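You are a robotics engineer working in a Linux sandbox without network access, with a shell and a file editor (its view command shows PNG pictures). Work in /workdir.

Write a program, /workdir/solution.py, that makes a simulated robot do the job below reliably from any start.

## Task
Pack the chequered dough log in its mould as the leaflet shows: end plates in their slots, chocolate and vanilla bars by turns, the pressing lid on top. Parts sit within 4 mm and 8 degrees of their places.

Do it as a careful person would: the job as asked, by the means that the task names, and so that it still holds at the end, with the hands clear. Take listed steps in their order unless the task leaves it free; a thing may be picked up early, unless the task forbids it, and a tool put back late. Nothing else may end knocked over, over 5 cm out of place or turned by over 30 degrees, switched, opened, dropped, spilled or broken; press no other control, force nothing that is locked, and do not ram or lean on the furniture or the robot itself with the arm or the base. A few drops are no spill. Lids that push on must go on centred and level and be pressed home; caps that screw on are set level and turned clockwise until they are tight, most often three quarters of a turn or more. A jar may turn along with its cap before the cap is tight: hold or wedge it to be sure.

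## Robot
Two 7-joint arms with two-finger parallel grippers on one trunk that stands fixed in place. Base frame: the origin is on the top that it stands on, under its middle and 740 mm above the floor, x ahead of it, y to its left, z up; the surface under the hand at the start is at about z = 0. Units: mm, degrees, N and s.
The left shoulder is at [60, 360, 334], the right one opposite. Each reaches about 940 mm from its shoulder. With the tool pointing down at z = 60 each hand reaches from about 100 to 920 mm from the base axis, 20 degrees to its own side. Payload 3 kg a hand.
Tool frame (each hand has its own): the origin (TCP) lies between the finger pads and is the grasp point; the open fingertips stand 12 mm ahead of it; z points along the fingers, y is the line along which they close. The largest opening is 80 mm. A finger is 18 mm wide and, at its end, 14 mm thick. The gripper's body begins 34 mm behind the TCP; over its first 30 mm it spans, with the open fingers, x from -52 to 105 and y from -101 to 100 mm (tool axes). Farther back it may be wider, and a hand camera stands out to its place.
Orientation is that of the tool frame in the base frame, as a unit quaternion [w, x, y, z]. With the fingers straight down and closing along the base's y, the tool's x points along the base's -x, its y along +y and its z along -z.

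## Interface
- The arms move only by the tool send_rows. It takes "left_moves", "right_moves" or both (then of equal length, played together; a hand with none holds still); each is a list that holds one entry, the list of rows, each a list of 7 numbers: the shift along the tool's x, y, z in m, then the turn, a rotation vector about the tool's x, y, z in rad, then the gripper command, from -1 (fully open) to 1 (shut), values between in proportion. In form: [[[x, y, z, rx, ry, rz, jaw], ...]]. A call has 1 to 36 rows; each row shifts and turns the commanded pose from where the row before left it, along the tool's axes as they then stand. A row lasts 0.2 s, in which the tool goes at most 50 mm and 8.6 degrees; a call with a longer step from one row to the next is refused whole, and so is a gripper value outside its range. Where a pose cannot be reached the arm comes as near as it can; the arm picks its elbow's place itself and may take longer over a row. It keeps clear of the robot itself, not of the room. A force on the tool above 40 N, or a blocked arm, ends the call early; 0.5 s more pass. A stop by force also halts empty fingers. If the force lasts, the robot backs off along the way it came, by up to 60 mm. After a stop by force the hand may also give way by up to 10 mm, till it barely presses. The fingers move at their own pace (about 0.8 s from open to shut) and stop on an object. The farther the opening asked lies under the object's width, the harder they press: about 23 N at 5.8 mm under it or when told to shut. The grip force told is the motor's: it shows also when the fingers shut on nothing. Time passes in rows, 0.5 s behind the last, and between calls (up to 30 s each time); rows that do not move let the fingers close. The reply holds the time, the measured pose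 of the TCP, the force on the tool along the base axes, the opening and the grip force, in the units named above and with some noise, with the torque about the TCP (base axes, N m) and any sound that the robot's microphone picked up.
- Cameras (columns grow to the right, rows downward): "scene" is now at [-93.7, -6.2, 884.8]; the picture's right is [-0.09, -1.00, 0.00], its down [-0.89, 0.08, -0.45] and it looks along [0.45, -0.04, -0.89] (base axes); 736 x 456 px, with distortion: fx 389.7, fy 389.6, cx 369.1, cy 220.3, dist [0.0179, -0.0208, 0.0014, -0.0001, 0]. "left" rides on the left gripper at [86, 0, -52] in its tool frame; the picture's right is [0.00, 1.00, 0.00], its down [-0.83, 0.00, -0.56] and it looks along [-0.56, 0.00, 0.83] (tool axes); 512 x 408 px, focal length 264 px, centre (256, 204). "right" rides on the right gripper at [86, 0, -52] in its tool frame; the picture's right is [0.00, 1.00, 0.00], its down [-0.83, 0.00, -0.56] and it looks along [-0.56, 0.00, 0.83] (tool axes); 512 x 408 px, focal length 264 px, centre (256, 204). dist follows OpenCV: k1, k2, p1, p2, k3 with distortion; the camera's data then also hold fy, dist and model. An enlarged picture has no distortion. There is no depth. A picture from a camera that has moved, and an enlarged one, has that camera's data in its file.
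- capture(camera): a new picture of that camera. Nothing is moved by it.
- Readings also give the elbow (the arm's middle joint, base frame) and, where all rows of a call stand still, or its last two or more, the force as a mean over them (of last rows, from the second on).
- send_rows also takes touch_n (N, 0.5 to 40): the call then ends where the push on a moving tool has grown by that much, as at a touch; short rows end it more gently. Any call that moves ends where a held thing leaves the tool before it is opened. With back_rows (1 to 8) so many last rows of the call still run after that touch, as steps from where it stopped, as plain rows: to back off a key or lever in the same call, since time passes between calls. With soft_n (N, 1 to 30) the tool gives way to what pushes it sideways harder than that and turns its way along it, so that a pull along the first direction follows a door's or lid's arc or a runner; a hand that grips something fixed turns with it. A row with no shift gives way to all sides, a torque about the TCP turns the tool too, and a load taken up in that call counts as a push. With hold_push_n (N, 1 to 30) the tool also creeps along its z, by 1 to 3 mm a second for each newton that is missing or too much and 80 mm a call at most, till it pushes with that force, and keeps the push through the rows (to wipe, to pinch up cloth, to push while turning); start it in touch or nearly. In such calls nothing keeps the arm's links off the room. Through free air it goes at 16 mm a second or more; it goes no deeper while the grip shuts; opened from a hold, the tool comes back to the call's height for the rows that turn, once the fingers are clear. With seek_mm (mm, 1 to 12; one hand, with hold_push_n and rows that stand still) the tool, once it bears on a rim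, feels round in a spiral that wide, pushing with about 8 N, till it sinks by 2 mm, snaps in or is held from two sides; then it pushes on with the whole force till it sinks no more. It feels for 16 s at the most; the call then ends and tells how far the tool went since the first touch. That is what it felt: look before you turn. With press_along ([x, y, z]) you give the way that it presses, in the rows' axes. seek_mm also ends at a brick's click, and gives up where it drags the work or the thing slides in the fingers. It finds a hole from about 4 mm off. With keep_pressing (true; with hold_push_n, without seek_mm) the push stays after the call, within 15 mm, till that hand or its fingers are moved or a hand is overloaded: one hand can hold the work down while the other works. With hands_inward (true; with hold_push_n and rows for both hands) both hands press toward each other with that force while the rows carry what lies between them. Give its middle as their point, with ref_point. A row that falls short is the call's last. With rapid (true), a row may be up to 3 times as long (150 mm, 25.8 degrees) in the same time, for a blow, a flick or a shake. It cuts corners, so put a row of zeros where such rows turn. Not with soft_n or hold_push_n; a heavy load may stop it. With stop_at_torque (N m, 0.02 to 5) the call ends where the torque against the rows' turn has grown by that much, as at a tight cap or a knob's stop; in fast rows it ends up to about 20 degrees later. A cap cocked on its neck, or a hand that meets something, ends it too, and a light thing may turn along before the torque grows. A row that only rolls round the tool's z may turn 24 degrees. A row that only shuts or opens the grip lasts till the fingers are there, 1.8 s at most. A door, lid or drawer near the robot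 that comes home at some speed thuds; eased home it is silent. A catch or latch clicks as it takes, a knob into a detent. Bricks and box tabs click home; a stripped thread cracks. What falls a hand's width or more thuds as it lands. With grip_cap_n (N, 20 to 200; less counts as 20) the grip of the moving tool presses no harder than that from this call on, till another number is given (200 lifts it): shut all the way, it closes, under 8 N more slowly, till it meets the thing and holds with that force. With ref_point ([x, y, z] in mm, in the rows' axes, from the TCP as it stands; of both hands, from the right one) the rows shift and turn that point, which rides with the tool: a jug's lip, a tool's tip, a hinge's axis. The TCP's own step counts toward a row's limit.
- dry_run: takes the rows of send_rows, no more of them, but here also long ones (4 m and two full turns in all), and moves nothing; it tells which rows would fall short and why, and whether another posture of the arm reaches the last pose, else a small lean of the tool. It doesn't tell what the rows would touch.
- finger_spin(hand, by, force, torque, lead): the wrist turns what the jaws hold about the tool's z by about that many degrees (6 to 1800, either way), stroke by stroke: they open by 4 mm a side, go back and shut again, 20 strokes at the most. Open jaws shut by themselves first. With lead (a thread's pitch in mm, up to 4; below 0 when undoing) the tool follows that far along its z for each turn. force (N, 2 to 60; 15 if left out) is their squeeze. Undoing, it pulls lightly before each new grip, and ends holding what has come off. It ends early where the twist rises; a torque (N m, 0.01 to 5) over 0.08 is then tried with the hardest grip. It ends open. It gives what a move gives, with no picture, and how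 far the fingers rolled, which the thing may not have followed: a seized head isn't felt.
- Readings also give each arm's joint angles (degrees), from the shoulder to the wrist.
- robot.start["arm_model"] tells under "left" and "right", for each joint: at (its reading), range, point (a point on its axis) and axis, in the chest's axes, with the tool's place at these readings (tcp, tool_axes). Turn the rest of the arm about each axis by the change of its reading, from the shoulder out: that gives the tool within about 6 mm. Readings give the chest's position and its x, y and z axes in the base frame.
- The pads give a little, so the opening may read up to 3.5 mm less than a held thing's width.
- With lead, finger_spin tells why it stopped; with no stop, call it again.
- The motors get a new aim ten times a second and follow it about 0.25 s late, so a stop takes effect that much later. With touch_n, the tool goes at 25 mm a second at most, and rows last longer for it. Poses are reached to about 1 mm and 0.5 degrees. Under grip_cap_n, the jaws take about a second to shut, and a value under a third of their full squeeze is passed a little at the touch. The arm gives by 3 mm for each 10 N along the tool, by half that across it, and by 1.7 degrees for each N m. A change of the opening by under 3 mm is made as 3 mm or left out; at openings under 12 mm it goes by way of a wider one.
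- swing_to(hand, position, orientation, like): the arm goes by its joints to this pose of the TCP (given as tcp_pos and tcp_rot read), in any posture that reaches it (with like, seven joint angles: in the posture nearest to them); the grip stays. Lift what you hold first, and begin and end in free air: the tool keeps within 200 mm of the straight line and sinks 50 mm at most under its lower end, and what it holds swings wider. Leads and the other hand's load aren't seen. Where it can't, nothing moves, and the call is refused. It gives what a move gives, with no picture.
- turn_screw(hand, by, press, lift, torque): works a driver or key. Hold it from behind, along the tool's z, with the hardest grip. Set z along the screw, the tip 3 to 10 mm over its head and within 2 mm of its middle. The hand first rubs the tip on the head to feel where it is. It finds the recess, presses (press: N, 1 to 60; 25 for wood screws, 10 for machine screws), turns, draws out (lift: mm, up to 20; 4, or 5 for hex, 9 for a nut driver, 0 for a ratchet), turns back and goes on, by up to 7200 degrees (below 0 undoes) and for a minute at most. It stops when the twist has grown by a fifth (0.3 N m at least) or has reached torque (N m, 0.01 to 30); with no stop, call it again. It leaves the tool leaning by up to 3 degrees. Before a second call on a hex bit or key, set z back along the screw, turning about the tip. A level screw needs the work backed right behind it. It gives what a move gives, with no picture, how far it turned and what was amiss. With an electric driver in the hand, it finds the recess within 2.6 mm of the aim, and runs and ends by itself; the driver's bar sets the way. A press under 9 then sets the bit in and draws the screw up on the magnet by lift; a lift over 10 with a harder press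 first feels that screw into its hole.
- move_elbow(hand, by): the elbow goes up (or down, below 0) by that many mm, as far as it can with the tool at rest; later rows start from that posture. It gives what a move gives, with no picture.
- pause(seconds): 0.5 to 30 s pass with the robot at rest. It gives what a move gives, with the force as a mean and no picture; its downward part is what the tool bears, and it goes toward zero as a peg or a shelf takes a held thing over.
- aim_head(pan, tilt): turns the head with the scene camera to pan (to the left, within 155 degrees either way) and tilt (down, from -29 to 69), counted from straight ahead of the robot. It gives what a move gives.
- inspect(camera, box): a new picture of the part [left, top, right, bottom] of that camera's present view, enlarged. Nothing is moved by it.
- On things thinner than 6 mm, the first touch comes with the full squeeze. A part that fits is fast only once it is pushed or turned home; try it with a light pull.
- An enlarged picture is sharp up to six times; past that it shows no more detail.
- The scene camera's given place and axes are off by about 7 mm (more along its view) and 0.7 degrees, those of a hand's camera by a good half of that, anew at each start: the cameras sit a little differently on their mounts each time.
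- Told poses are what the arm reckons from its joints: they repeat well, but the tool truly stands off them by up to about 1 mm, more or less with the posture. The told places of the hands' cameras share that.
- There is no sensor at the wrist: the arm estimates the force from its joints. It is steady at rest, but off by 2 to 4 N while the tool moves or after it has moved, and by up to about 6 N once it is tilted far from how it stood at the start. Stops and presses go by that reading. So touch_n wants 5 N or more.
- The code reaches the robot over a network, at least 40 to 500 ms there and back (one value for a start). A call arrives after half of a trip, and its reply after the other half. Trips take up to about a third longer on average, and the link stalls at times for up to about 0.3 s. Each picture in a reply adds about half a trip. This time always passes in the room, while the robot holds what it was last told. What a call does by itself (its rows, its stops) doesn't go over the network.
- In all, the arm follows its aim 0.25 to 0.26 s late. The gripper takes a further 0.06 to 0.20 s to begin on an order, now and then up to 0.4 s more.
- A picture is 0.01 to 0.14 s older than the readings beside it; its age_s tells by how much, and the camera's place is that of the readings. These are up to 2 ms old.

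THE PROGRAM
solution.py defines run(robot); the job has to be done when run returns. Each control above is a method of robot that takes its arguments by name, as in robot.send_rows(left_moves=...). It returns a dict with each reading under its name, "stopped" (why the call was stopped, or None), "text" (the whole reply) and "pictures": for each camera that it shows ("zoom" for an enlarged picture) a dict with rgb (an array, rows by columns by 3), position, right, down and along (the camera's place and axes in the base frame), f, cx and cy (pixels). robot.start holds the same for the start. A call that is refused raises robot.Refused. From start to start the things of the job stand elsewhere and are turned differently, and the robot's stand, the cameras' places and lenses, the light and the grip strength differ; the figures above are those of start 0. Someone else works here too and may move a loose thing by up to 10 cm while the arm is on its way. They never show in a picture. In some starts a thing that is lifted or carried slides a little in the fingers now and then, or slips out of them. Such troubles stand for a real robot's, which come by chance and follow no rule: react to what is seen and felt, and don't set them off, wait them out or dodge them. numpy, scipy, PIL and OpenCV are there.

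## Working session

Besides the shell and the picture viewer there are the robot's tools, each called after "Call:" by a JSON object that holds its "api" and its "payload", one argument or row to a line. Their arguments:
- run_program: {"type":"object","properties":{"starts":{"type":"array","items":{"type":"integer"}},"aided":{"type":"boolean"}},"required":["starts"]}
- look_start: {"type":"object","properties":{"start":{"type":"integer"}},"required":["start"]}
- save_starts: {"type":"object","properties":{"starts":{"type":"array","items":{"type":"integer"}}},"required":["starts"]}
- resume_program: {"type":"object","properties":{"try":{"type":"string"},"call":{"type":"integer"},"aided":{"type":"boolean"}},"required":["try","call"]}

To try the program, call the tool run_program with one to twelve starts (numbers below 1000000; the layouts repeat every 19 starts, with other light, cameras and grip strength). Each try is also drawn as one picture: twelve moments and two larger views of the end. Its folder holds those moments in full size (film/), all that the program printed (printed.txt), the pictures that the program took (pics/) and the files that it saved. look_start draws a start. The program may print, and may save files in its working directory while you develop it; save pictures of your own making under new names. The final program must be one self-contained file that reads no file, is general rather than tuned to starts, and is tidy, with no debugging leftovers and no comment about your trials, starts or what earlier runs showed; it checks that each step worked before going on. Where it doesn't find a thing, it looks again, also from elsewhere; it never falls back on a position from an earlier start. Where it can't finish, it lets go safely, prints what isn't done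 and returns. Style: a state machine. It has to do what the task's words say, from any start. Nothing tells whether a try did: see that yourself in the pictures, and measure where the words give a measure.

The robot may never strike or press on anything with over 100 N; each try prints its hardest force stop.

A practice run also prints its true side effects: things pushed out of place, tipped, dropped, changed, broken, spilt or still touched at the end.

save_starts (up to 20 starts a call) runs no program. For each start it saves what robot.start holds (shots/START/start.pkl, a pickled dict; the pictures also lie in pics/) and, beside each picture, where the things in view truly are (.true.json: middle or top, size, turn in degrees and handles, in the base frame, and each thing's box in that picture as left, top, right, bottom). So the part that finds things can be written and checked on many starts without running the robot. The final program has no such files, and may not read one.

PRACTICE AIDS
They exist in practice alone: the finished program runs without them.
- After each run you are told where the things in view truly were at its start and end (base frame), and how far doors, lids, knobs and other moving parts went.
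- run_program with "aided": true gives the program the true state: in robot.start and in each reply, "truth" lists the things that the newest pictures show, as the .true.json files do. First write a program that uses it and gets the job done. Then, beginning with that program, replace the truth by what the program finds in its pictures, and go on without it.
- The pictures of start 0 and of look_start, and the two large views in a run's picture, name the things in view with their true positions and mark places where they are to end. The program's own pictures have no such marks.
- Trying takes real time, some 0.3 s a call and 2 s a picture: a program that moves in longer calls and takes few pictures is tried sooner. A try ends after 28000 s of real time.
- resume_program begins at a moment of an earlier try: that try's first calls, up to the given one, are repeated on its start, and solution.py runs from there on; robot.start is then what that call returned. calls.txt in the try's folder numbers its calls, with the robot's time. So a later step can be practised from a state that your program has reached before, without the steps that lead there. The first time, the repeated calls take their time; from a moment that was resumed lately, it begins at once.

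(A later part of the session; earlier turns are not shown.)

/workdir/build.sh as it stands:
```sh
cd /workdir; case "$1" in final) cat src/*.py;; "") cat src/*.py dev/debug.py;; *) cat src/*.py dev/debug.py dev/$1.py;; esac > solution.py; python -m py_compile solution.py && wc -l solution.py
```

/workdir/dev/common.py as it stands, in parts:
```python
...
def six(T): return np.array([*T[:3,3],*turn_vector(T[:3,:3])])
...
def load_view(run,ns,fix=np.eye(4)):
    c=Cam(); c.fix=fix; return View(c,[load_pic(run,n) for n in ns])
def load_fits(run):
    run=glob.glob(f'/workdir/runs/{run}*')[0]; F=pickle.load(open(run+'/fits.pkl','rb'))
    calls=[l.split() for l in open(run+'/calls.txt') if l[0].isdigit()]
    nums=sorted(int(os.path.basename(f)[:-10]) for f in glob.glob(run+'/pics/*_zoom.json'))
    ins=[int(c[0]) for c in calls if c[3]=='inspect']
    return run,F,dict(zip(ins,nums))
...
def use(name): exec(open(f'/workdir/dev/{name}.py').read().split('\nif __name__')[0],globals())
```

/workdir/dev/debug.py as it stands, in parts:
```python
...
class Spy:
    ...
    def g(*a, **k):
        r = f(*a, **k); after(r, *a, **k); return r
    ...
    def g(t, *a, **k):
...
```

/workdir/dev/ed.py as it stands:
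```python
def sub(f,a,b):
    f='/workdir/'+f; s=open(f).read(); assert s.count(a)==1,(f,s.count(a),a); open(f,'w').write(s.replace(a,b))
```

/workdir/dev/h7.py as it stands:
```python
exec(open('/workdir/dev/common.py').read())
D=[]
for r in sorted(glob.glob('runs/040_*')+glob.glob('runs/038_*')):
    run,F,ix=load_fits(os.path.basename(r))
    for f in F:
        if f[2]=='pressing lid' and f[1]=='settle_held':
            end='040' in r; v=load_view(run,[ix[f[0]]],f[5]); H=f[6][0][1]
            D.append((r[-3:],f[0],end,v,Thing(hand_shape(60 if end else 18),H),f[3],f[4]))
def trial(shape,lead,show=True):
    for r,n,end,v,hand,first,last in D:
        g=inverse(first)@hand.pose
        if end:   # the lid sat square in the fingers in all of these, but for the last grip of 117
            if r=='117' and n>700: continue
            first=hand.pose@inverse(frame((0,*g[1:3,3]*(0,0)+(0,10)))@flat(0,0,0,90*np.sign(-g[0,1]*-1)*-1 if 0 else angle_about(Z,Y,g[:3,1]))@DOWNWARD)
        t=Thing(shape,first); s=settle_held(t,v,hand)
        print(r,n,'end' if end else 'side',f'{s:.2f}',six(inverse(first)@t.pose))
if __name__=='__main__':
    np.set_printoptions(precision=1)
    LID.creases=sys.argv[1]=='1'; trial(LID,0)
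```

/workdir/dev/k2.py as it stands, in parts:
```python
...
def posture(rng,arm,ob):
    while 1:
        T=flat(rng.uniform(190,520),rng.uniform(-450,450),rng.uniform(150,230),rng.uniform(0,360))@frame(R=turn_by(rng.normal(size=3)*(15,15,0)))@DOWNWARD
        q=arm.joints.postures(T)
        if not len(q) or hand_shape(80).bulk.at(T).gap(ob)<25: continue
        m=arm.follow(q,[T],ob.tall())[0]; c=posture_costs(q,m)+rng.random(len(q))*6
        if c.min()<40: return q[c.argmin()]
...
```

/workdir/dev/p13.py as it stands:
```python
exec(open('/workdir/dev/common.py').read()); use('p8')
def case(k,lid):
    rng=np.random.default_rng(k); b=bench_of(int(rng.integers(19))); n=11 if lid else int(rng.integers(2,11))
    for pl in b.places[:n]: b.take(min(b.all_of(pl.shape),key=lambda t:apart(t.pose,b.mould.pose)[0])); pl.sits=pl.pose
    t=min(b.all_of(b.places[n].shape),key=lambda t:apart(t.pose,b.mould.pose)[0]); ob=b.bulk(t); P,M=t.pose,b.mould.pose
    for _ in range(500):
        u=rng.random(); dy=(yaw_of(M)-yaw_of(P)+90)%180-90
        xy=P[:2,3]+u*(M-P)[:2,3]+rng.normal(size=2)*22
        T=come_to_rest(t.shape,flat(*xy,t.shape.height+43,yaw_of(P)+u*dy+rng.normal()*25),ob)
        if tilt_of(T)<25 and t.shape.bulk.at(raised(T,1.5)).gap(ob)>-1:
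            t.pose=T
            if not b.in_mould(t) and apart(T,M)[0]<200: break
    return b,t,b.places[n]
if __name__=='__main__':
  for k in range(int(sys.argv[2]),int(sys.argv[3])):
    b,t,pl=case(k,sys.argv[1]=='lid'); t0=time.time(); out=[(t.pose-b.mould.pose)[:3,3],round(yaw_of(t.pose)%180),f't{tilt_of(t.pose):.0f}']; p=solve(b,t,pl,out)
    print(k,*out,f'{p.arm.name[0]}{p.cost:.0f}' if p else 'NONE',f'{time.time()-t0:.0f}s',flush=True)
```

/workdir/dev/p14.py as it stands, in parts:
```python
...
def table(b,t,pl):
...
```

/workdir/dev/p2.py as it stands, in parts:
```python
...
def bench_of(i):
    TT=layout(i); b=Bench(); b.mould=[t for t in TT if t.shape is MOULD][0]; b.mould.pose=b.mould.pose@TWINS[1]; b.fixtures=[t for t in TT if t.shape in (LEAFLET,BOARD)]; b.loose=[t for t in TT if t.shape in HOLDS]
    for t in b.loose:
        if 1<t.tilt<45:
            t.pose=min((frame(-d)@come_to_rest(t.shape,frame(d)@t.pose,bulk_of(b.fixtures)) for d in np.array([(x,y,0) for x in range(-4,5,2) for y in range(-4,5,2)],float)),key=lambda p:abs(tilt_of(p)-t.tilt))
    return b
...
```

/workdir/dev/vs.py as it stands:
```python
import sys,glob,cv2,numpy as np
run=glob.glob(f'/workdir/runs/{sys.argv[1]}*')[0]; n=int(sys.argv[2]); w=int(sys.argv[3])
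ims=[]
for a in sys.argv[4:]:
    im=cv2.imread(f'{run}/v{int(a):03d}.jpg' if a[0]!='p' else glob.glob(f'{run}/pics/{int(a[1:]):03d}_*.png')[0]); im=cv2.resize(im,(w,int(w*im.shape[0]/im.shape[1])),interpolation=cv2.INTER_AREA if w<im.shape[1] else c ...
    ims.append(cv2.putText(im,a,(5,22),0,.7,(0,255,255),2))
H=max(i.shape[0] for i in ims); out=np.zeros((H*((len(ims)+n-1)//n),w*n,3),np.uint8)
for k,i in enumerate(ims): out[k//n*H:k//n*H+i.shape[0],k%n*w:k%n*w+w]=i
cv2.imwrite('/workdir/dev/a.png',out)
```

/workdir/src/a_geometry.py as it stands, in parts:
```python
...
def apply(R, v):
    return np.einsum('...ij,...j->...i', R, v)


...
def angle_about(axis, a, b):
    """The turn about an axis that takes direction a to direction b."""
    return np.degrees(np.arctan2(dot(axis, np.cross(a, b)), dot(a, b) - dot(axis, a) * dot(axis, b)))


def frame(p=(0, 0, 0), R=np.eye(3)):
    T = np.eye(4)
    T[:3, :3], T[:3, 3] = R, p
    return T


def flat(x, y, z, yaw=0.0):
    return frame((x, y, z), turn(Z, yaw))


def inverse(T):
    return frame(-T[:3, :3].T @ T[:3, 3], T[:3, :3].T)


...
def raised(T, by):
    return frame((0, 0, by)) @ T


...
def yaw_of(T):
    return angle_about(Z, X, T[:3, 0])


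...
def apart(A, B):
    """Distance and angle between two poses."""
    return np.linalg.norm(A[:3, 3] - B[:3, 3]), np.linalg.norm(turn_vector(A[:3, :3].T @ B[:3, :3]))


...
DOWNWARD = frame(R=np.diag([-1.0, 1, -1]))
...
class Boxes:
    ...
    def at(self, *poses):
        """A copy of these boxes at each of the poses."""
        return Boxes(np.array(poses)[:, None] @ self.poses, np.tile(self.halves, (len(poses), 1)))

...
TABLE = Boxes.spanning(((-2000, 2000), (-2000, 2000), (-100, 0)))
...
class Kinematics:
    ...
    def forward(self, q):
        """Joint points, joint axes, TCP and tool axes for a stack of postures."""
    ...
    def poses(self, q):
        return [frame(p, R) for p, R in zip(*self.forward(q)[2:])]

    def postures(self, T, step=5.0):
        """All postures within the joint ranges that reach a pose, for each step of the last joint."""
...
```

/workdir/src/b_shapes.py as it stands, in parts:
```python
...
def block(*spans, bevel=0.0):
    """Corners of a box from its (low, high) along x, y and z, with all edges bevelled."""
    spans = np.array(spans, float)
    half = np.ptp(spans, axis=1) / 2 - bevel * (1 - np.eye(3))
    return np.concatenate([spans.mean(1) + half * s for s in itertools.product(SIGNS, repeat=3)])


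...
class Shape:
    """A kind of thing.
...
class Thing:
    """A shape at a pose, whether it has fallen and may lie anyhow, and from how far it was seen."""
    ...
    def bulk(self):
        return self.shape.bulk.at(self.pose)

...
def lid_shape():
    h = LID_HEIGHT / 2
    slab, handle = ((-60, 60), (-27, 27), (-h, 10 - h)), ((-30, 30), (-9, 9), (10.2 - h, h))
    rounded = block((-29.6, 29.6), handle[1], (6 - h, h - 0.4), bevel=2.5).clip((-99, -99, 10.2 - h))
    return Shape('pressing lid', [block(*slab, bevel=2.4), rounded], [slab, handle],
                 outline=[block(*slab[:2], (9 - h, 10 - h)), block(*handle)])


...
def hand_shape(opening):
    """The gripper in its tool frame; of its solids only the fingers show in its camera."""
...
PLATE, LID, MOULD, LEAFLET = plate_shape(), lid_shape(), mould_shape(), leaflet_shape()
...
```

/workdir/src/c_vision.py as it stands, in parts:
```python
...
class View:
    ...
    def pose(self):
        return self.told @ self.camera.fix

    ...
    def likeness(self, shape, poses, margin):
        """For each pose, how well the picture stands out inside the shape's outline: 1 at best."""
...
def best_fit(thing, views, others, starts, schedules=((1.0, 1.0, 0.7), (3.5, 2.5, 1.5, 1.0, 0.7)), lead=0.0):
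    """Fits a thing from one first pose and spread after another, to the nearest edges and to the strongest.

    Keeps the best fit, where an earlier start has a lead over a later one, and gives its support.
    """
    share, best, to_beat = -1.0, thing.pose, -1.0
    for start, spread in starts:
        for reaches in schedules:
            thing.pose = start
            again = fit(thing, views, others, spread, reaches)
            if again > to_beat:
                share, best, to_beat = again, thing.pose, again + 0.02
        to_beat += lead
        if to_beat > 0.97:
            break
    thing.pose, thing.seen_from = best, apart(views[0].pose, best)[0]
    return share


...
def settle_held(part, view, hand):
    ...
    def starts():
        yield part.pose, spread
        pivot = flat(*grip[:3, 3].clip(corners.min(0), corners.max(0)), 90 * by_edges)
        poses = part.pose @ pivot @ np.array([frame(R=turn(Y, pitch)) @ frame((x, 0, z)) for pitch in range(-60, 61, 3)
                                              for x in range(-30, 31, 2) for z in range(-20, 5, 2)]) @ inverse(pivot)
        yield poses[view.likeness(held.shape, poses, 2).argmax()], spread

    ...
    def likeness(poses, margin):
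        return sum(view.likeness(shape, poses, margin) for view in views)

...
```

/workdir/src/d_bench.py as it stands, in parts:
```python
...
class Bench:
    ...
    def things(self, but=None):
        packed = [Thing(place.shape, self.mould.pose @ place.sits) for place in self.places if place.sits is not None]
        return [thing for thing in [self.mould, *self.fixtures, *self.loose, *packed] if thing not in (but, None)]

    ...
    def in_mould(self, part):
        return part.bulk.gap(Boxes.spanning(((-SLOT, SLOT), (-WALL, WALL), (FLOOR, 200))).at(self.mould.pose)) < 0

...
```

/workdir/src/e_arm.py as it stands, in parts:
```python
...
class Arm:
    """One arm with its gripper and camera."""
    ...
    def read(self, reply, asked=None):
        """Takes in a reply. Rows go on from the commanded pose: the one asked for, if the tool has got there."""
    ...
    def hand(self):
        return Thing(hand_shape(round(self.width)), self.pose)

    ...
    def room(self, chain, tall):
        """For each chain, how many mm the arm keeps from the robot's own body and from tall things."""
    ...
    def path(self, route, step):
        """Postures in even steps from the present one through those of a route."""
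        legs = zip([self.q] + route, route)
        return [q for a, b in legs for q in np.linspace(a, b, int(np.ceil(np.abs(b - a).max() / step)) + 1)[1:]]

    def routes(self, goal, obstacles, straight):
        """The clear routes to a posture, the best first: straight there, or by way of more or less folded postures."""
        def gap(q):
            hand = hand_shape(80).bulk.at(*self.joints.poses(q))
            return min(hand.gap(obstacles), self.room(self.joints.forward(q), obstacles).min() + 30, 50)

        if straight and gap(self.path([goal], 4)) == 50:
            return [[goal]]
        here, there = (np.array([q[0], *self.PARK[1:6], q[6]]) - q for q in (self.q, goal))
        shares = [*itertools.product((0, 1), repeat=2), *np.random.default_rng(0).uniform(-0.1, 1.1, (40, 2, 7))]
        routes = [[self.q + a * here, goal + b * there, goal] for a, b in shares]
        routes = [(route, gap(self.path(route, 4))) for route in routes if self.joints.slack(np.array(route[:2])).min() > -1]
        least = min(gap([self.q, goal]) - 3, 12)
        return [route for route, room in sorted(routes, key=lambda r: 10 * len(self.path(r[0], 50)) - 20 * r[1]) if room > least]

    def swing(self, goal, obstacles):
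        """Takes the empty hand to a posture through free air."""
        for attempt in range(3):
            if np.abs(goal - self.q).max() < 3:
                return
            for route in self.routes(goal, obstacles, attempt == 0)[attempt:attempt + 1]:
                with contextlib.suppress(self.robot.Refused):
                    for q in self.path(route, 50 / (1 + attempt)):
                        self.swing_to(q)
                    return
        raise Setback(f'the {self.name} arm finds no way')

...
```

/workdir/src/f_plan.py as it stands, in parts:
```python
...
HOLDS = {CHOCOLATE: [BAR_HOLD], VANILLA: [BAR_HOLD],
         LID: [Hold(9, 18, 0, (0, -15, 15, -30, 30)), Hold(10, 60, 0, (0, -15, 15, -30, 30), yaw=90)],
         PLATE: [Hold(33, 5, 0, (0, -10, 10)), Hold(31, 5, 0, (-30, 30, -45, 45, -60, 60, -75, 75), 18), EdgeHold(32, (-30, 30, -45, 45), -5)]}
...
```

```bash
cd /workdir; python - <<'E'
exec(open('dev/ed.py').read())
sub('src/b_shapes.py',"""    rounded = block((-29.6, 29.6), handle[1], (6 - h, h - 0.4), bevel=2.5).clip((-99, -99, 10.2 - h))
    return Shape('pressing lid', [block(*slab, bevel=2.4), rounded], [slab, handle],""","""    rounded = block(*handle[:2], (6 - h, h), bevel=2.5).clip((-99, -99, 10.2 - h))
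    return Shape('pressing lid', [block(*slab, bevel=2.0), rounded], [slab, handle],""")
sub('src/b_shapes.py',"slab, handle = ((-60, 60),","slab, handle = ((-60.5, 60.5),")
E
grep -n -B12 -A22 "settle_held end plate 0.84" runs/040_start118/log.txt | cut -c1-190
```

```text
52-   v37 settle pressing lid 0.95 at [ 416.3 -132.3   27.9] moved [-0.3  1.   0.   0.  -0.  -0.1] err [ 0.3  1.7 -0.1] -0.2 tilt 0.1/0  
53-   dry every row is in reach
54-close_in #38 t=85 cpu=40 end plate 1
55-   #39 r to [ 459.3 -238.7  128.9] off [ 0.4  0.2 -1. ] [0.  0.3 0.1] F [1.3, 0.6, -0.7] w 15.0 0.0
56-   v40 settle end plate 0.89 at [ 458.6 -238.7   50.9] moved [ 0.   0.8  0.   0.1  0.  -0.3] err [ 0.6  1.3 -0.1] -0.2 tilt 0.0/0  
57-   dry every row is in reach
58-grasp #41 t=88 cpu=40 end plate 1
59-   #42 r to [ 458.6 -238.7  107.9] off [-0.2  0.9 -0.8] [ 0.1 -0.  -0.2] F [0.6, 0.2, -0.2] w 15.0 0.2
60-   #43 r to [ 458.6 -238.7   83.9] off [ 0.2  0.1 -0.1] [ 0.1 -0.  -0.2] F [0.5, 1.0, -1.0] w 15.0 0.2
61-   #44 r to [ 458.6 -238.7   83.9] off [ 0.  -0.1 -0.2] [ 0.1 -0.  -0.1] F [0.7, 1.5, -0.7] w 4.5 34.8
62-   #45 r to [ 458.7 -238.6  103.9] off [-0.5  0.3 -0.2] [-0. -0. -0.] F [-0.3, -0.2, -0.9] w 3.8 34.8
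63-   #46 r to [ 458.7 -238.6  196. ] off [-0.3 -0.1 -0.3] [-0.   0.2  0. ] F [0.7, -0.5, -0.6] w 3.8 34.9
64:   v47 settle_held end plate 0.84 at [ 459.5 -251.7  136.8] moved [-13.1  -0.3 -26.2  -0.3  42.    0.1] err [  1.5 -11.7  -7.2] -0.1 tilt 42.0/1  
65-bring #47 t=96 cpu=42 end plate 1
66-   #48 r to [399.8 116.  215.8] off [-0.8 -0.2  0.3] [ 0.2  0.1 -0.1] F [1.1, -0.6, 0.2] w 3.8 35.0
67-   #49 r to [399.8 116.  185.8] off [-0.7 -0.2  0.7] [ 0.1  0.  -0.1] F [0.3, 0.5, 0.8] w 3.8 35.3
68-   v50 settle_held end plate 0.85 at [361.2 115.3 142. ] moved [  7.8   0.    9.1  -0.4 -46.7  -0.1] err [-3.8  0.3 -5. ] 0.2 tilt 46.8/42  
69-   v50 fit mould 0.94 at [369.5  51.1  -0.1] moved [-0.1  0.6 -0.1 -0.  -0.  -0. ] err [-0.5  1.1 -0.1] 0.1 tilt 0.0/0  
70-   #51 r to [363.4 116.2 190.3] off [ 0.1 -0.5  0.3] [ 0.1 -0.   0.2] F [0.7, 0.2, -0.4] w 3.8 35.2
71-   v52 settle_held end plate 0.92 at [369.4 115.5 132.9] moved [ 0.4  0.2 -0.3 -0.   0.7  0.3] err [ 0.4  0.5 -6.1] 0.5 tilt 0.7/5  
72-   v52 fit mould 0.93 at [370.2  51.4  -0.3] moved [ 0.3 -0.7 -0.3  0.  -0.   0.1] err [ 0.2  1.4 -0.3] 0.1 tilt 0.0/0  
73-lower #52 t=107 cpu=43 end plate 1
74-   #53 r to [365.1 116.8 190.3] off [-0.4  0.6 -0. ] [ 0.2 -0.   0.3] F [0.9, 0.6, -0.7] w 3.8 35.0
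75-   STOPPED send_rows stopped in row 3 (right hand): the force on the tool changed by as much as was asked; the commanded pose now lies on the row's line, as far along as the tool got
76-   #54 r to [365.1 116.8 132.3] off [ 0.9 -0.1  4.8] [ 0.   0.1 -0.1] F [3.0, 0.4, -1.7] w 3.8 35.1
77-  !! Setback("stopped in row 3 (right hand): the force on the tool changed by as much as was asked; the commanded pose now lies on the row's line, as far along as the tool got")
78-recover #54 t=111 cpu=43 end plate 1
79-   #55 r to [364.3 117.  200. ] off [-1.9  0.1  0.7] [-0.   0.   0.1] F [0.6, -0.5, -1.8] w 3.8 35.1
80-put_back #55 t=113 cpu=43 end plate 1
81-   #56 r to [ 458.7 -238.6  223. ] off [-0.8 -0.   2.1] [-0.1 -0.3 -0.2] F [0.6, -0.3, -0.1] w 3.8 35.4
82-   #57 r to [ 458.7 -238.6  108.9] off [-0.6  0.2 -0.1] [-0.1  0.1  0.4] F [1.6, -0.9, 0.8] w 3.8 35.1
83-   STOPPED send_rows stopped in row 1 (right hand): the force on the tool changed by as much as was asked; the commanded pose now lies on the row's line, as far along as the tool got
84-   #58 r to [ 458.7 -238.6   84.9] off [ 0.3  0.6 18.2] [0.2 0.3 0.4] F [0.6, 1.6, 1.3] w 3.8 35.1
85-   #59 r to [ 459.  -238.   103.1] off [ 0.  -0.1 -0.1] [0. 0. 0.] F [0.5, 1.5, 1.0] w 14.7 0.0
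86-   #60 r to [ 459.  -238.   128.1] off [-0.7  0.  -0.6] [0. 0. 0.] F [2.3, 0.6, 0.1] w 14.7 0.1
```

```bash
cd /workdir; sed -n 86,135p runs/040_start118/log.txt | cut -c1-170 | grep -v "settle \(choc\|van\|press\)\|fit board"; python dev/vs.py 040_start118 3 600 47 50 52
```

```text
   #60 r to [ 459.  -238.   128.1] off [-0.7  0.  -0.6] [0. 0. 0.] F [2.3, 0.6, 0.1] w 14.7 0.1
   #61 r to [ 458.8 -238.   152. ] off [-0.6 -0.2  0. ] [0. 0. 0.] F [1.4, -0.3, -0.6] w 14.7 0.1
choose #61 t=129 cpu=43 end plate 1
revisit #61 t=129 cpu=43 end plate 1
   #66 swing right [ -35.   40.   88.  134.  -51.   57. -184.] off 0.3
check #66 t=139 cpu=44 end plate 1
   #67 r to [370.4  21.4 200. ] off [ 0.3  0.3 -0.1] [ 0.1  0.1 -0.1] F [1.7, -1.0, -0.9] w 14.7 0.0
   #69 r to [310.4  21.3 200. ] off [ 0.4 -0.1  0.4] [ 0.1 -0.1 -0.3] F [1.5, 0.2, -0.3] w 14.7 0.1
   v68 fit mould 0.93 at [369.5  51.4   0.1] moved [-0.   0.6  0.1  0.  -0.   0.1] err [-0.5  1.4  0.1] 0.2 tilt 0.0/0  
   v68 best_fit end plate 0.40 at [367.5 115.6  61.1] moved [ 1.8  0.3 -0.   0.   0.1  0.2] err [-30.5 360.6  10.1] 84.4 tilt 0.1/0  
choose #70 t=141 cpu=44 end plate 1
search #70 t=141 cpu=44 end plate 1
   #83 swing right [  0.  -8.  13. 146.   3.  42.  91.] off 1.5
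   #84 r to [ 492. -260.  220.] off [-0.6  0.1  0. ] [ 0.1 -0.1 -0. ] F [-0.1, 1.8, 0.0] w 14.7 0.0
   #86 r to [ 492. -260.  160.] off [-1.3  0.  -0.1] [0.1 0.  0. ] F [0.3, 0.7, -0.6] w 14.7 0.0
   #88 r to [ 492. -260.  170.] off [-0.4 -0.2 -1. ] [0.1 0.1 0. ] F [1.4, 0.2, -1.0] w 14.7 0.0
   v85 best_fit end plate 0.86 at [ 461.7 -238.1   51.1] moved [0. 0. 0. 0. 0. 0.] err [0.7 0.9 0.1] -0.3 tilt 4.4/5 TUMBLED 
   examined end plate [ 492. -260.   25.]
choose #89 t=166 cpu=49 end plate 1
   plan right [ 461.7 -238.1   51.8] cost 3 [ 0.  0. 33.  0.  0.  0.] 15 0
approach #89 t=166 cpu=50 end plate 1
   #90 swing right [  6. -20.  11. 147.   5.  57. -82.] off 1.3
   #91 r to [ 439.  -238.9  277. ] off [ 0.   0.  -0.1] [0. 0. 0.] F [0.4, 0.6, 0.2] w 0.0 27.4
   #92 r to [ 439.  -238.9  277. ] off [-0.1  0.   0.2] [0. 0. 0.] F [1.1, -0.3, -0.9] w 15.0 0.0
   v93 settle end plate 0.92 at [ 462.  -237.8   51.9] moved [ 0.3 -0.4  0.1 -0.  -0.   0.2] err [1.  1.2 0.9] -0.1 tilt 4.4/5 TUMBLED 
   dry every row is in reach
close_in #94 t=174 cpu=50 end plate 1
   #95 r to [ 468.  -237.   129.6] off [ 0.7 -1.1  1.1] [-0.  -0.1 -0.2] F [0.8, 0.2, 0.0] w 15.0 0.0
   v96 settle end plate 0.72 at [ 461.2 -238.1   51.2] moved [-0.3  0.8 -0.7 -0.1  0.   0.1] err [0.2 0.9 0.2] -0.0 tilt 4.3/5 TUMBLED 
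   dry every row is in reach
grasp #97 t=176 cpu=50 end plate 1
   #98 r to [ 465.5 -237.5  108. ] off [ 0.3 -0.1  0.3] [-0.  -0.  -0.3] F [1.2, 1.0, 0.6] w 15.0 0.0
   #99 r to [ 463.7 -237.8   84.1] off [-0.4 -0.7  0.6] [-0.  -0.   0.3] F [1.0, 0.8, -0.1] w 15.0 0.0
   #100 r to [ 463.5 -238.    84.3] off [-0.3 -0.3  0.3] [-0.  -0.   0.2] F [1.0, 0.8, -0.1] w 4.5 35.0
   #101 r to [ 463.2 -238.5  104.7] off [0.  0.1 0. ] [-0. -0. -0.] F [0.5, 1.4, -0.7] w 4.5 34.8
   #102 r to [ 463.2 -238.5  196.7] off [-0.1  0.3  0.6] [-0. -0. -0.] F [1.6, 0.6, -0.4] w 4.5 35.1
   v103 settle_held end plate 0.99 at [ 461.  -238.   164.1] moved [0.1 0.7 0.2 0.1 1.  0.4] err [-0.   1.   0.1] 0.4 tilt 4.6/4 TUMBLED 
bring #103 t=183 cpu=50 end plate 1
   #104 r to [370.6 116.  196.4] off [ 0.3  0.4 -0.7] [ 0.3  0.  -0.2] F [0.8, -1.6, -0.1] w 4.5 34.9
   #105 r to [370.6 116.  166.4] off [-0.1 -0.6 -0.5] [-0.3  0.  -0.3] F [0.5, 0.3, -0.5] w 4.5 34.8
   v106 settle_held end plate 1.00 at [369.9 115.4 132.6] moved [-0.3 -0.   0.  -0.1 -0.2  0.1] err [-0.1  0.4  0.6] -0.1 tilt 0.3/1 TUMBLED 
   v106 fit mould 0.93 at [370.2  51.4  -0.2] moved [-0.  -0.6 -0.2  0.  -0.   0.1] err [ 0.2  1.4 -0.2] 0.3 tilt 0.0/0  
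lower #106 t=189 cpu=50 end plate 1
   #107 r to [370.8 116.  166.3] off [ 0.2 -0.6 -0.6] [-0.1  0.2  0.2] F [0.8, 0.1, -0.6] w 4.5 34.4
   #108 r to [370.8 116.  108.2] off [0.1 0.  0.1] [-0.1 -0.1  0.2] F [0.8, 1.2, -0.6] w 4.5 34.9
   #109 r to [370.8 116.  107.2] off [ 0.2 -0.2  0. ] [-0.1  0.   0.2] F [0.8, 1.7, -0.7] w 4.5 35.2
```

View /workdir/dev/a.png

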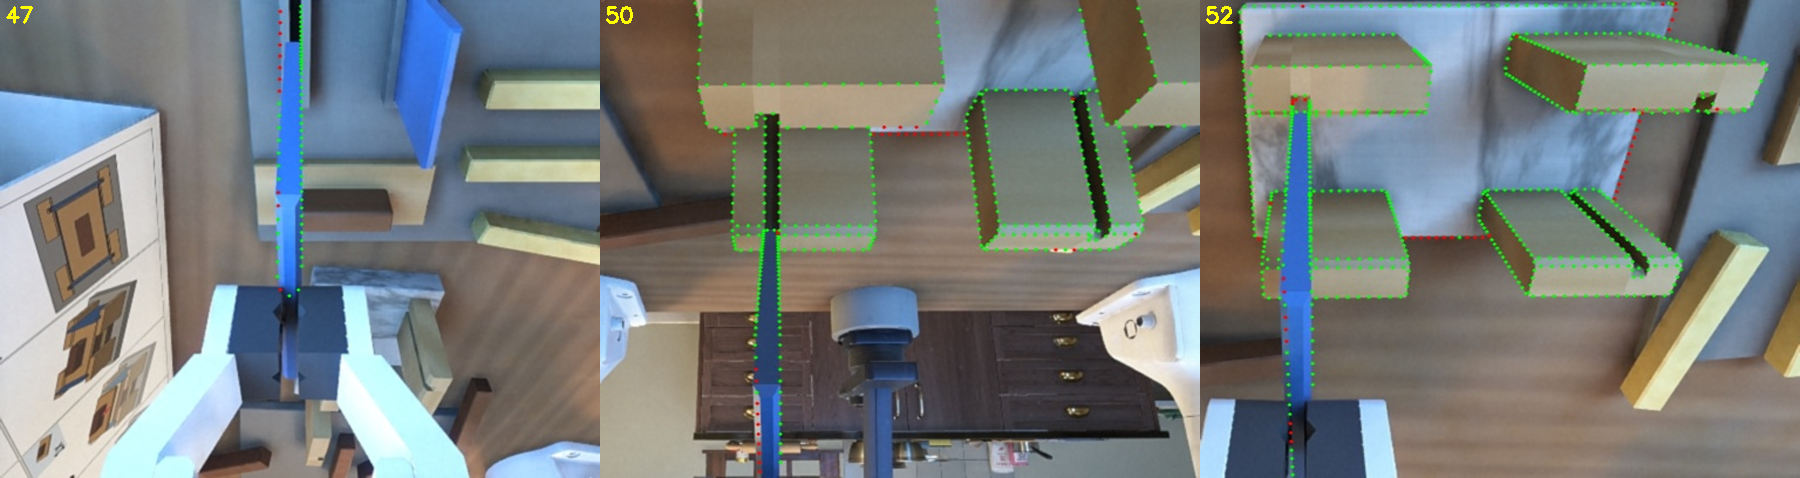

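```bash
cd /workdir; cat > dev/h11.py <<'E'
exec(open('/workdir/dev/common.py').read()); np.set_printoptions(precision=2)
for r in ['040_start118','033_start62','040_start114','040_start115','038_start101']:
  run,F,ix=load_fits(r)
  for f in [f for f in F if f[1]=='settle_held' and f[2]=='end plate'][:3]:
    v=load_view(run,[ix[f[0]]],f[5]); hand=Thing(hand_shape(4),f[6][0][1]); g=inverse(f[3])@hand.pose
    P=hand.pose@inverse(flat(0,0,33,angle_about(Z,Y,g[:3,1]))@DOWNWARD); out=[]
    for z in (0,-6,-12,-18,-24):
        t=Thing(PLATE,P@frame((0,0,z))); s=best_fit(t,[v],[hand],[(t.pose,(3,.5,1,.7,1.5,.7))]); d=six(inverse(P)@t.pose)
        out.append(f'{s:.2f} ({d[0]:.0f} {d[2]:.0f} {d[4]:.0f}) L{v.likeness(PLATE,t.pose[None],2)[0]:.2f}')
    print(r,f[0],*out,'| found',six(inverse(P)@f[4])[[0,2,4]].round(),f'L{v.likeness(PLATE,f[4][None],2)[0]:.2f}')
E
export OMP_NUM_THREADS=1 OPENBLAS_NUM_THREADS=1; python dev/h11.py
```

```text
040_start118 47 0.58 (-0 -0 0) L0.37 0.66 (-0 -6 0) L0.73 0.91 (-3 -13 1) L0.63 0.93 (-1 -18 1) L0.75 0.91 (1 -24 1) L0.80 | found [-13. -26.  42.] L0.89
040_start118 50 0.95 (-2 -0 1) L0.69 0.90 (1 -6 0) L0.78 0.97 (-1 -12 -0) L0.86 0.97 (-1 -18 1) L0.86 0.88 (1 -24 -0) L0.95 | found [ -1. -25.  -5.] L0.96
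040_start118 52 0.74 (-0 -0 0) L0.66 0.82 (-2 -7 0) L0.86 0.92 (-1 -12 -0) L0.79 0.92 (-1 -18 1) L0.79 0.92 (1 -24 1) L0.84 | found [ -1. -25.  -4.] L0.85
033_start62 54 1.00 (-2 0 1) L0.94 0.88 (-0 -6 -0) L0.91 0.92 (2 -12 -0) L0.92 0.95 (5 -17 0) L0.91 0.85 (4 -23 0) L0.91 | found [-3.  0.  1.] L0.93
033_start62 57 0.97 (-3 -0 0) L0.94 0.93 (-0 -6 -0) L0.95 0.93 (2 -12 -1) L0.95 0.86 (-0 -18 -0) L0.88 0.79 (-0 -24 -0) L0.87 | found [-3.  1.  1.] L0.94
033_start62 83 0.84 (-0 -0 0) L0.69 0.82 (2 -6 -0) L0.74 0.80 (0 -12 0) L0.84 0.78 (1 -17 0) L0.81 0.73 (1 -24 0) L0.77 | found [ 7. -2. 24.] L0.61
040_start114 82 0.99 (-0 0 -0) L0.89 0.92 (-3 -5 0) L0.87 0.80 (-1 -12 0) L0.72 0.73 (-1 -18 0) L0.73 0.64 (-1 -24 0) L0.68 | found [-0.  0. -0.] L0.89
040_start114 85 1.00 (0 0 -0) L0.92 0.94 (-2 -5 0) L0.90 0.86 (1 -12 -0) L0.82 0.88 (-1 -18 -0) L0.85 0.71 (-1 -24 -0) L0.81 | found [ 0.  0. -0.] L0.93
040_start114 110 0.97 (0 0 -0) L0.91 0.91 (-2 -5 0) L0.90 0.79 (0 -12 -0) L0.78 0.73 (0 -18 -1) L0.83 0.67 (1 -24 -1) L0.79 | found [ 0.  0. -0.] L0.91
040_start115 72 0.87 (-1 -0 1) L0.93 0.79 (1 -6 -0) L0.93 0.81 (3 -11 -0) L0.94 0.76 (-1 -18 0) L0.75 0.72 (-0 -24 -0) L0.80 | found [-1.  0.  1.] L0.93
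040_start115 75 0.93 (-1 -0 1) L0.88 0.76 (-2 -6 1) L0.89 0.73 (0 -12 0) L0.86 0.78 (2 -18 -0) L0.87 0.69 (1 -24 0) L0.80 | found [-1. -0.  0.] L0.87
040_start115 101 0.96 (0 0 -1) L0.86 0.95 (-2 -5 -1) L0.86 0.79 (-1 -12 -0) L0.83 0.77 (-2 -18 -0) L0.81 0.61 (-0 -24 -0) L0.77 | found [-0.  0. -1.] L0.86
038_start101 63 0.89 (-0 1 0) L0.91 0.89 (1 -5 -0) L0.94 0.81 (1 -11 0) L0.90 0.78 (-2 -18 0) L0.84 0.74 (-1 -24 0) L0.82 | found [-0.  1.  1.] L0.92
038_start101 66 1.00 (-1 1 -0) L0.78 0.84 (2 -5 -1) L0.83 0.85 (0 -12 -0) L0.91 0.82 (2 -18 -1) L0.89 0.65 (1 -23 -0) L0.79 | found [-1.  1.  0.] L0.77
038_start101 94 1.00 (-0 1 -0) L0.84 0.93 (-3 -5 0) L0.83 0.80 (-2 -12 0) L0.79 0.80 (-1 -18 -0) L0.72 0.74 (-1 -24 -0) L0.66 | found [-0.  0. -0.] L0.85
```

```bash
cd /workdir; python - <<'E'
exec(open('dev/ed.py').read())
sub('src/c_vision.py',"        to_beat += lead\n","        to_beat = share + 0.02 + lead\n")
sub('src/c_vision.py',"""        yield part.pose, spread
        pivot""","""        yield part.pose, spread
        if part.shape is PLATE:
            yield raised(part.pose, -15), spread
        pivot""")
E
sed -n 358,376p runs/040_start120/log.txt | cut -c1-460; cat > dev/k3.py <<'E'
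exec(open('/workdir/dev/common.py').read()); use('p2'); np.set_printoptions(precision=0)
arm=arms[1]
for q in ([75.3,38.67,0.18,87.15,-0.29,112.9,-106.1],[75.3,31.35,0.27,97.66,-0.18,77.8,-106.1]):
    ch=arm.joints.forward(np.array(q)); print(arm.room(ch,TABLE),ch[0][0,[3,5,6]],ch[2],ch[2]+apply(ch[3],arm.HAND_ENDS))
E
python dev/k3.py
```

```text
   #280 r to [309.6 -20.8 200. ] off [ 0.1  0.5 -0.2] [ 0.1 -0.2  0.1] F [1.3, 1.7, 2.4] w 27.6 0.0
   v279 fit mould 0.95 at [369.9 -50.3  -0. ] moved [ 0.1 -0.  -0.   0.   0.  -0. ] err [-0.1 -0.3 -0. ] 0.3 tilt 0.0/0  
   v279 best_fit chocolate bar 0.94 at [367.  -49.2  47.1] moved [ 1.1  2.   0.1 -0.  -0.1  0.8] err [ 0.  -0.2  0.1] 0.1 tilt 0.1/0  
choose #281 t=391 cpu=59 bar 2 of layer 2
choose #281 t=391 cpu=59 bar 2 of layer 2
   plan left [ 255.5 -352.8   18.9] cost 16 [ 0.   0.  13.5  0.   0.   0. ] 28 0
approach #281 t=391 cpu=60 bar 3 of layer 2
   REFUSED swing_to it found no way there; nothing moved {'hand': 'left', 'position': [183.9316251158591, -114.28723298068127, 188.7596374261638], 'orientation': [-0.47354230700032485, 0.8712884561580797, -0.012835926622892012, -0.1282550140704525], 'like': [75.29988623101647, 38.67041115879396, 0.17500756517649516, 87.15286940869318, -0.29031197461090663, 112.93384538262337, -106.14769489564789]}
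   REFUSED swing_to it found no way there; nothing moved {'hand': 'left', 'position': [202.46576868261485, -192.23601820183364, 158.8980660294354], 'orientation': [-0.22377002921251846, 0.9726112781030462, -0.01525915223392081, -0.06100355732324035], 'like': [75.29988623101647, 31.353185959043632, 0.26970458650175705, 97.66086837348787, -0.180300113090421, 77.80517725469096, -106.14769489564789]}
   REFUSED swing_to it found no way there; nothing moved {'hand': 'left', 'position': [183.9316251158591, -114.28723298068127, 188.7596374261638], 'orientation': [-0.47354230700032485, 0.8712884561580797, -0.012835926622892012, -0.1282550140704525], 'like': [75.29988623101647, 38.67041115879396, 0.17500756517649516, 87.15286940869318, -0.29031197461090663, 112.93384538262337, -106.14769489564789]}
  !! Setback('the left arm finds no way')
recover #295 t=414 cpu=60 bar 3 of layer 2
   #296 l to [ 191.3 -118.5  312.7] off [0.5 0.5 0.5] [-0.2 -0.2  0.1] F [0.8, -2.6, 0.7] w 28.3 0.1
choose #296 t=416 cpu=60 bar 3 of layer 2
   plan left [ 255.5 -352.8   18.9] cost 21 [  0.   0.  14.   0. -10.   0.] 28 0
approach #296 t=416 cpu=61 bar 3 of layer 2
   #300 swing left [  69.   63.    6.   35.    4.   85. -111.] off 2.6
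   #301 l to [ 288.5 -394.3  219.7] off [-0.1 -0.4 -0.4] [-0.1  0.   0. ] F [-1.3, -0.6, 0.3] w 0.0 22.4
   #302 l to [ 288.5 -394.4  219.6] off [-0.1 -0.3 -0.3] [-0.1  0.   0. ] F [-1.2, -0.6, 0.3] w 28.1 0.1
[31.] [[ 126.  106.  529.]
 [ 216. -242.  371.]
 [ 205. -197.  241.]] [[ 184. -114.  189.]] [[ 178. -205.  124.]
 [ 207.  -90.  295.]
 [ 189. -251.  153.]
 [ 219. -136.  324.]
 [ 298. -154.  195.]
 [ 184. -114.  189.]]
[25.] [[ 119.  133.  561.]
 [ 206. -207.  383.]
 [ 214. -236.  248.]] [[ 203. -192.  159.]] [[ 201. -303.  150.]
 [ 213. -116.  240.]
 [ 207. -327.  199.]
 [ 219. -140.  289.]
 [ 313. -219.  199.]
 [ 203. -192.  159.]]
```

```bash
cd /workdir; python - <<'E'
exec(open('dev/ed.py').read())
s=open('src/e_arm.py').read()
a=s.index("    def routes(self"); b=s.index("    def swing(self")
s=s[:a]+'''    def routes(self, goal, obstacles, straight):
        """The clear routes to a posture, the best first: straight there, or by way of more or less folded postures."""
        def clearance(q):
            return hand_shape(80).bulk.at(*self.joints.poses(q)).gap(obstacles, 50), self.room(self.joints.forward(q), obstacles)

        gap, room = clearance(self.path([goal], 4))
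        if straight and gap >= 50 and room.min() > 20:
            return [[goal]]
        here, there = (np.array([q[0], *self.PARK[1:6], q[6]]) - q for q in (self.q, goal))
        least, found = min(clearance([self.q, goal])[0] - 3, 12), []
        for a, b in [*itertools.product((0, 1), repeat=2), *np.random.default_rng(0).uniform(0, 1, (40, 2, 7))]:
            route = [self.q + a * here, goal + b * there, goal]
            gap, room = clearance(self.path(route, 4))
            if gap > least and room.min() > -15:
                found.append((10 * len(self.path(route, 50)) - 20 * gap + np.maximum(50 - room, 0).sum() / 2, route))
        return [route for _, route in sorted(found, key=lambda option: option[0])]

'''+s[b:]
open('src/e_arm.py','w').write(s)
E
cat > dev/k4.py <<'E'
exec(open('/workdir/dev/k2.py').read().split('rng=np.random.default_rng(1)')[0])
rng=np.random.default_rng(1); G=[]
for k in range(150):
    b=bench_of(k%19)
    for pl in b.places[:2]: pl.sits=pl.pose
    ob=b.bulk(); arm=arms[k%2]; arm.q=posture(rng,arm,ob); goal=Arm.PARK if k%3 else posture(rng,arm,ob)
    R=arm.routes(goal,ob,True)
    if not R: print(k,'NONE',arm.q,goal); continue
    q=np.array(arm.path(R[0],4)); G.append((hand_shape(80).bulk.at(*arm.joints.poses(q)).gap(ob),arm.room(arm.joints.forward(q),ob).min(),len(arm.path(R[0],50))))
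print(np.percentile(G,[0,2,10,50,90],axis=0))
E
export OMP_NUM_THREADS=1 OPENBLAS_NUM_THREADS=1; python dev/k4.py & python dev/p14.py 040_start119 379 10 | tail -3; python dev/h7.py 0 | grep end | awk '{print $4}' | tr '\n' ' '; wait; cat dev/p13_bar.out | grep NONE
```

```text
193 [514. 147.   9.] 84  1.0s
195 [519. 197.  11.] 84  1.0s
205 [494. 242.  20.] 114  1.0s
30 NONE [  24.   36.   29.   91.  -21.   68. -109.] [ -58.   76.   90.  150.  -59.   63. -179.]
[[ 30.  17.   1.]
 [ 43.  31.   2.]
 [ 52.  51.   2.]
 [ 60. 101.   3.]
 [ 60. 168.   5.]]
0.80 0.92 0.77 0.86 0.80 0.90 0.89 0.79 0.85 0.82 0.82 0.83 0.91 0.76 0.82 0.84 0.90 0.82 0.83 70 [ -33. -127.   15.] 157 t11 NONE 14s
```

```bash
cd /workdir; cat > dev/p16.py <<'E'
exec(open('/workdir/dev/common.py').read()); use('p14'); use('p13')
b,t,pl=case(int(sys.argv[1]),False)
for o in b.things():
    if apart(o.pose,t.pose)[0]<260 and not (o.shape in HOLDS and b.in_mould(o) and o.shape is not PLATE): print(o.shape.name,o.pose[:3,3],round(yaw_of(o.pose)))
table(b,t,pl)
E
export OMP_NUM_THREADS=1 OPENBLAS_NUM_THREADS=1; python dev/p16.py 70 & (timeout 500 python dev/p13.py bar 80 200 > dev/p13_bar2.out); wait; wc -l dev/p13_bar2.out; grep NONE dev/p13_bar2.out
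```

```text
mould [370. -50.   0.] 90
leaflet [539. -98.   0.] -92
board [ 360. -310.    0.] -90
stand [ 400. -365.   10.] -90
stand [ 460. -365.   10.] -90
vanilla bar [ 337. -177.   15.] -23
vanilla bar [ 290. -337.   19.] 0
pressing lid [ 449. -221.   28.] 155
end plate [370.  14.  61.] 180
end plate [ 370. -114.   61.] 180
None
12 [ 245. -137.    9.] -23  1.0s
12 [ 245. -137.    9.] -23  1.1s
13 [ 348. -241.   19.] -53  0.9s
14 [ 294. -212.   19.] -78  0.8s
17 [ 283. -213.   19.] 7  0.9s
18 [ 341. -232.   24.] 32  0.9s
19 [ 181. -110.    9.] -23  1.1s
22 [ 304. -261.   19.] -78  1.0s
24 [ 298. -258.   19.] 32  1.0s
26 [107. -78.   9.] -23  1.4s
36 [ 233. -219.   19.] 7  0.9s
45 [ 256. -284.   19.] 32  0.9s
50 [ 272. -149.    9.] -23  1.1s
77 [ 332. -207.   24.] 7  1.0s
81 [ 318. -201.   19.] -53  0.9s
94 [ 291. -157.    9.] -23  0.9s
120 [ 300. -161.    9.] -23  1.1s
99 dev/p13_bar2.out
```

```bash
cd /workdir; pkill -f dev/p1 ; sh build.sh
```

```text
1859 solution.py
```

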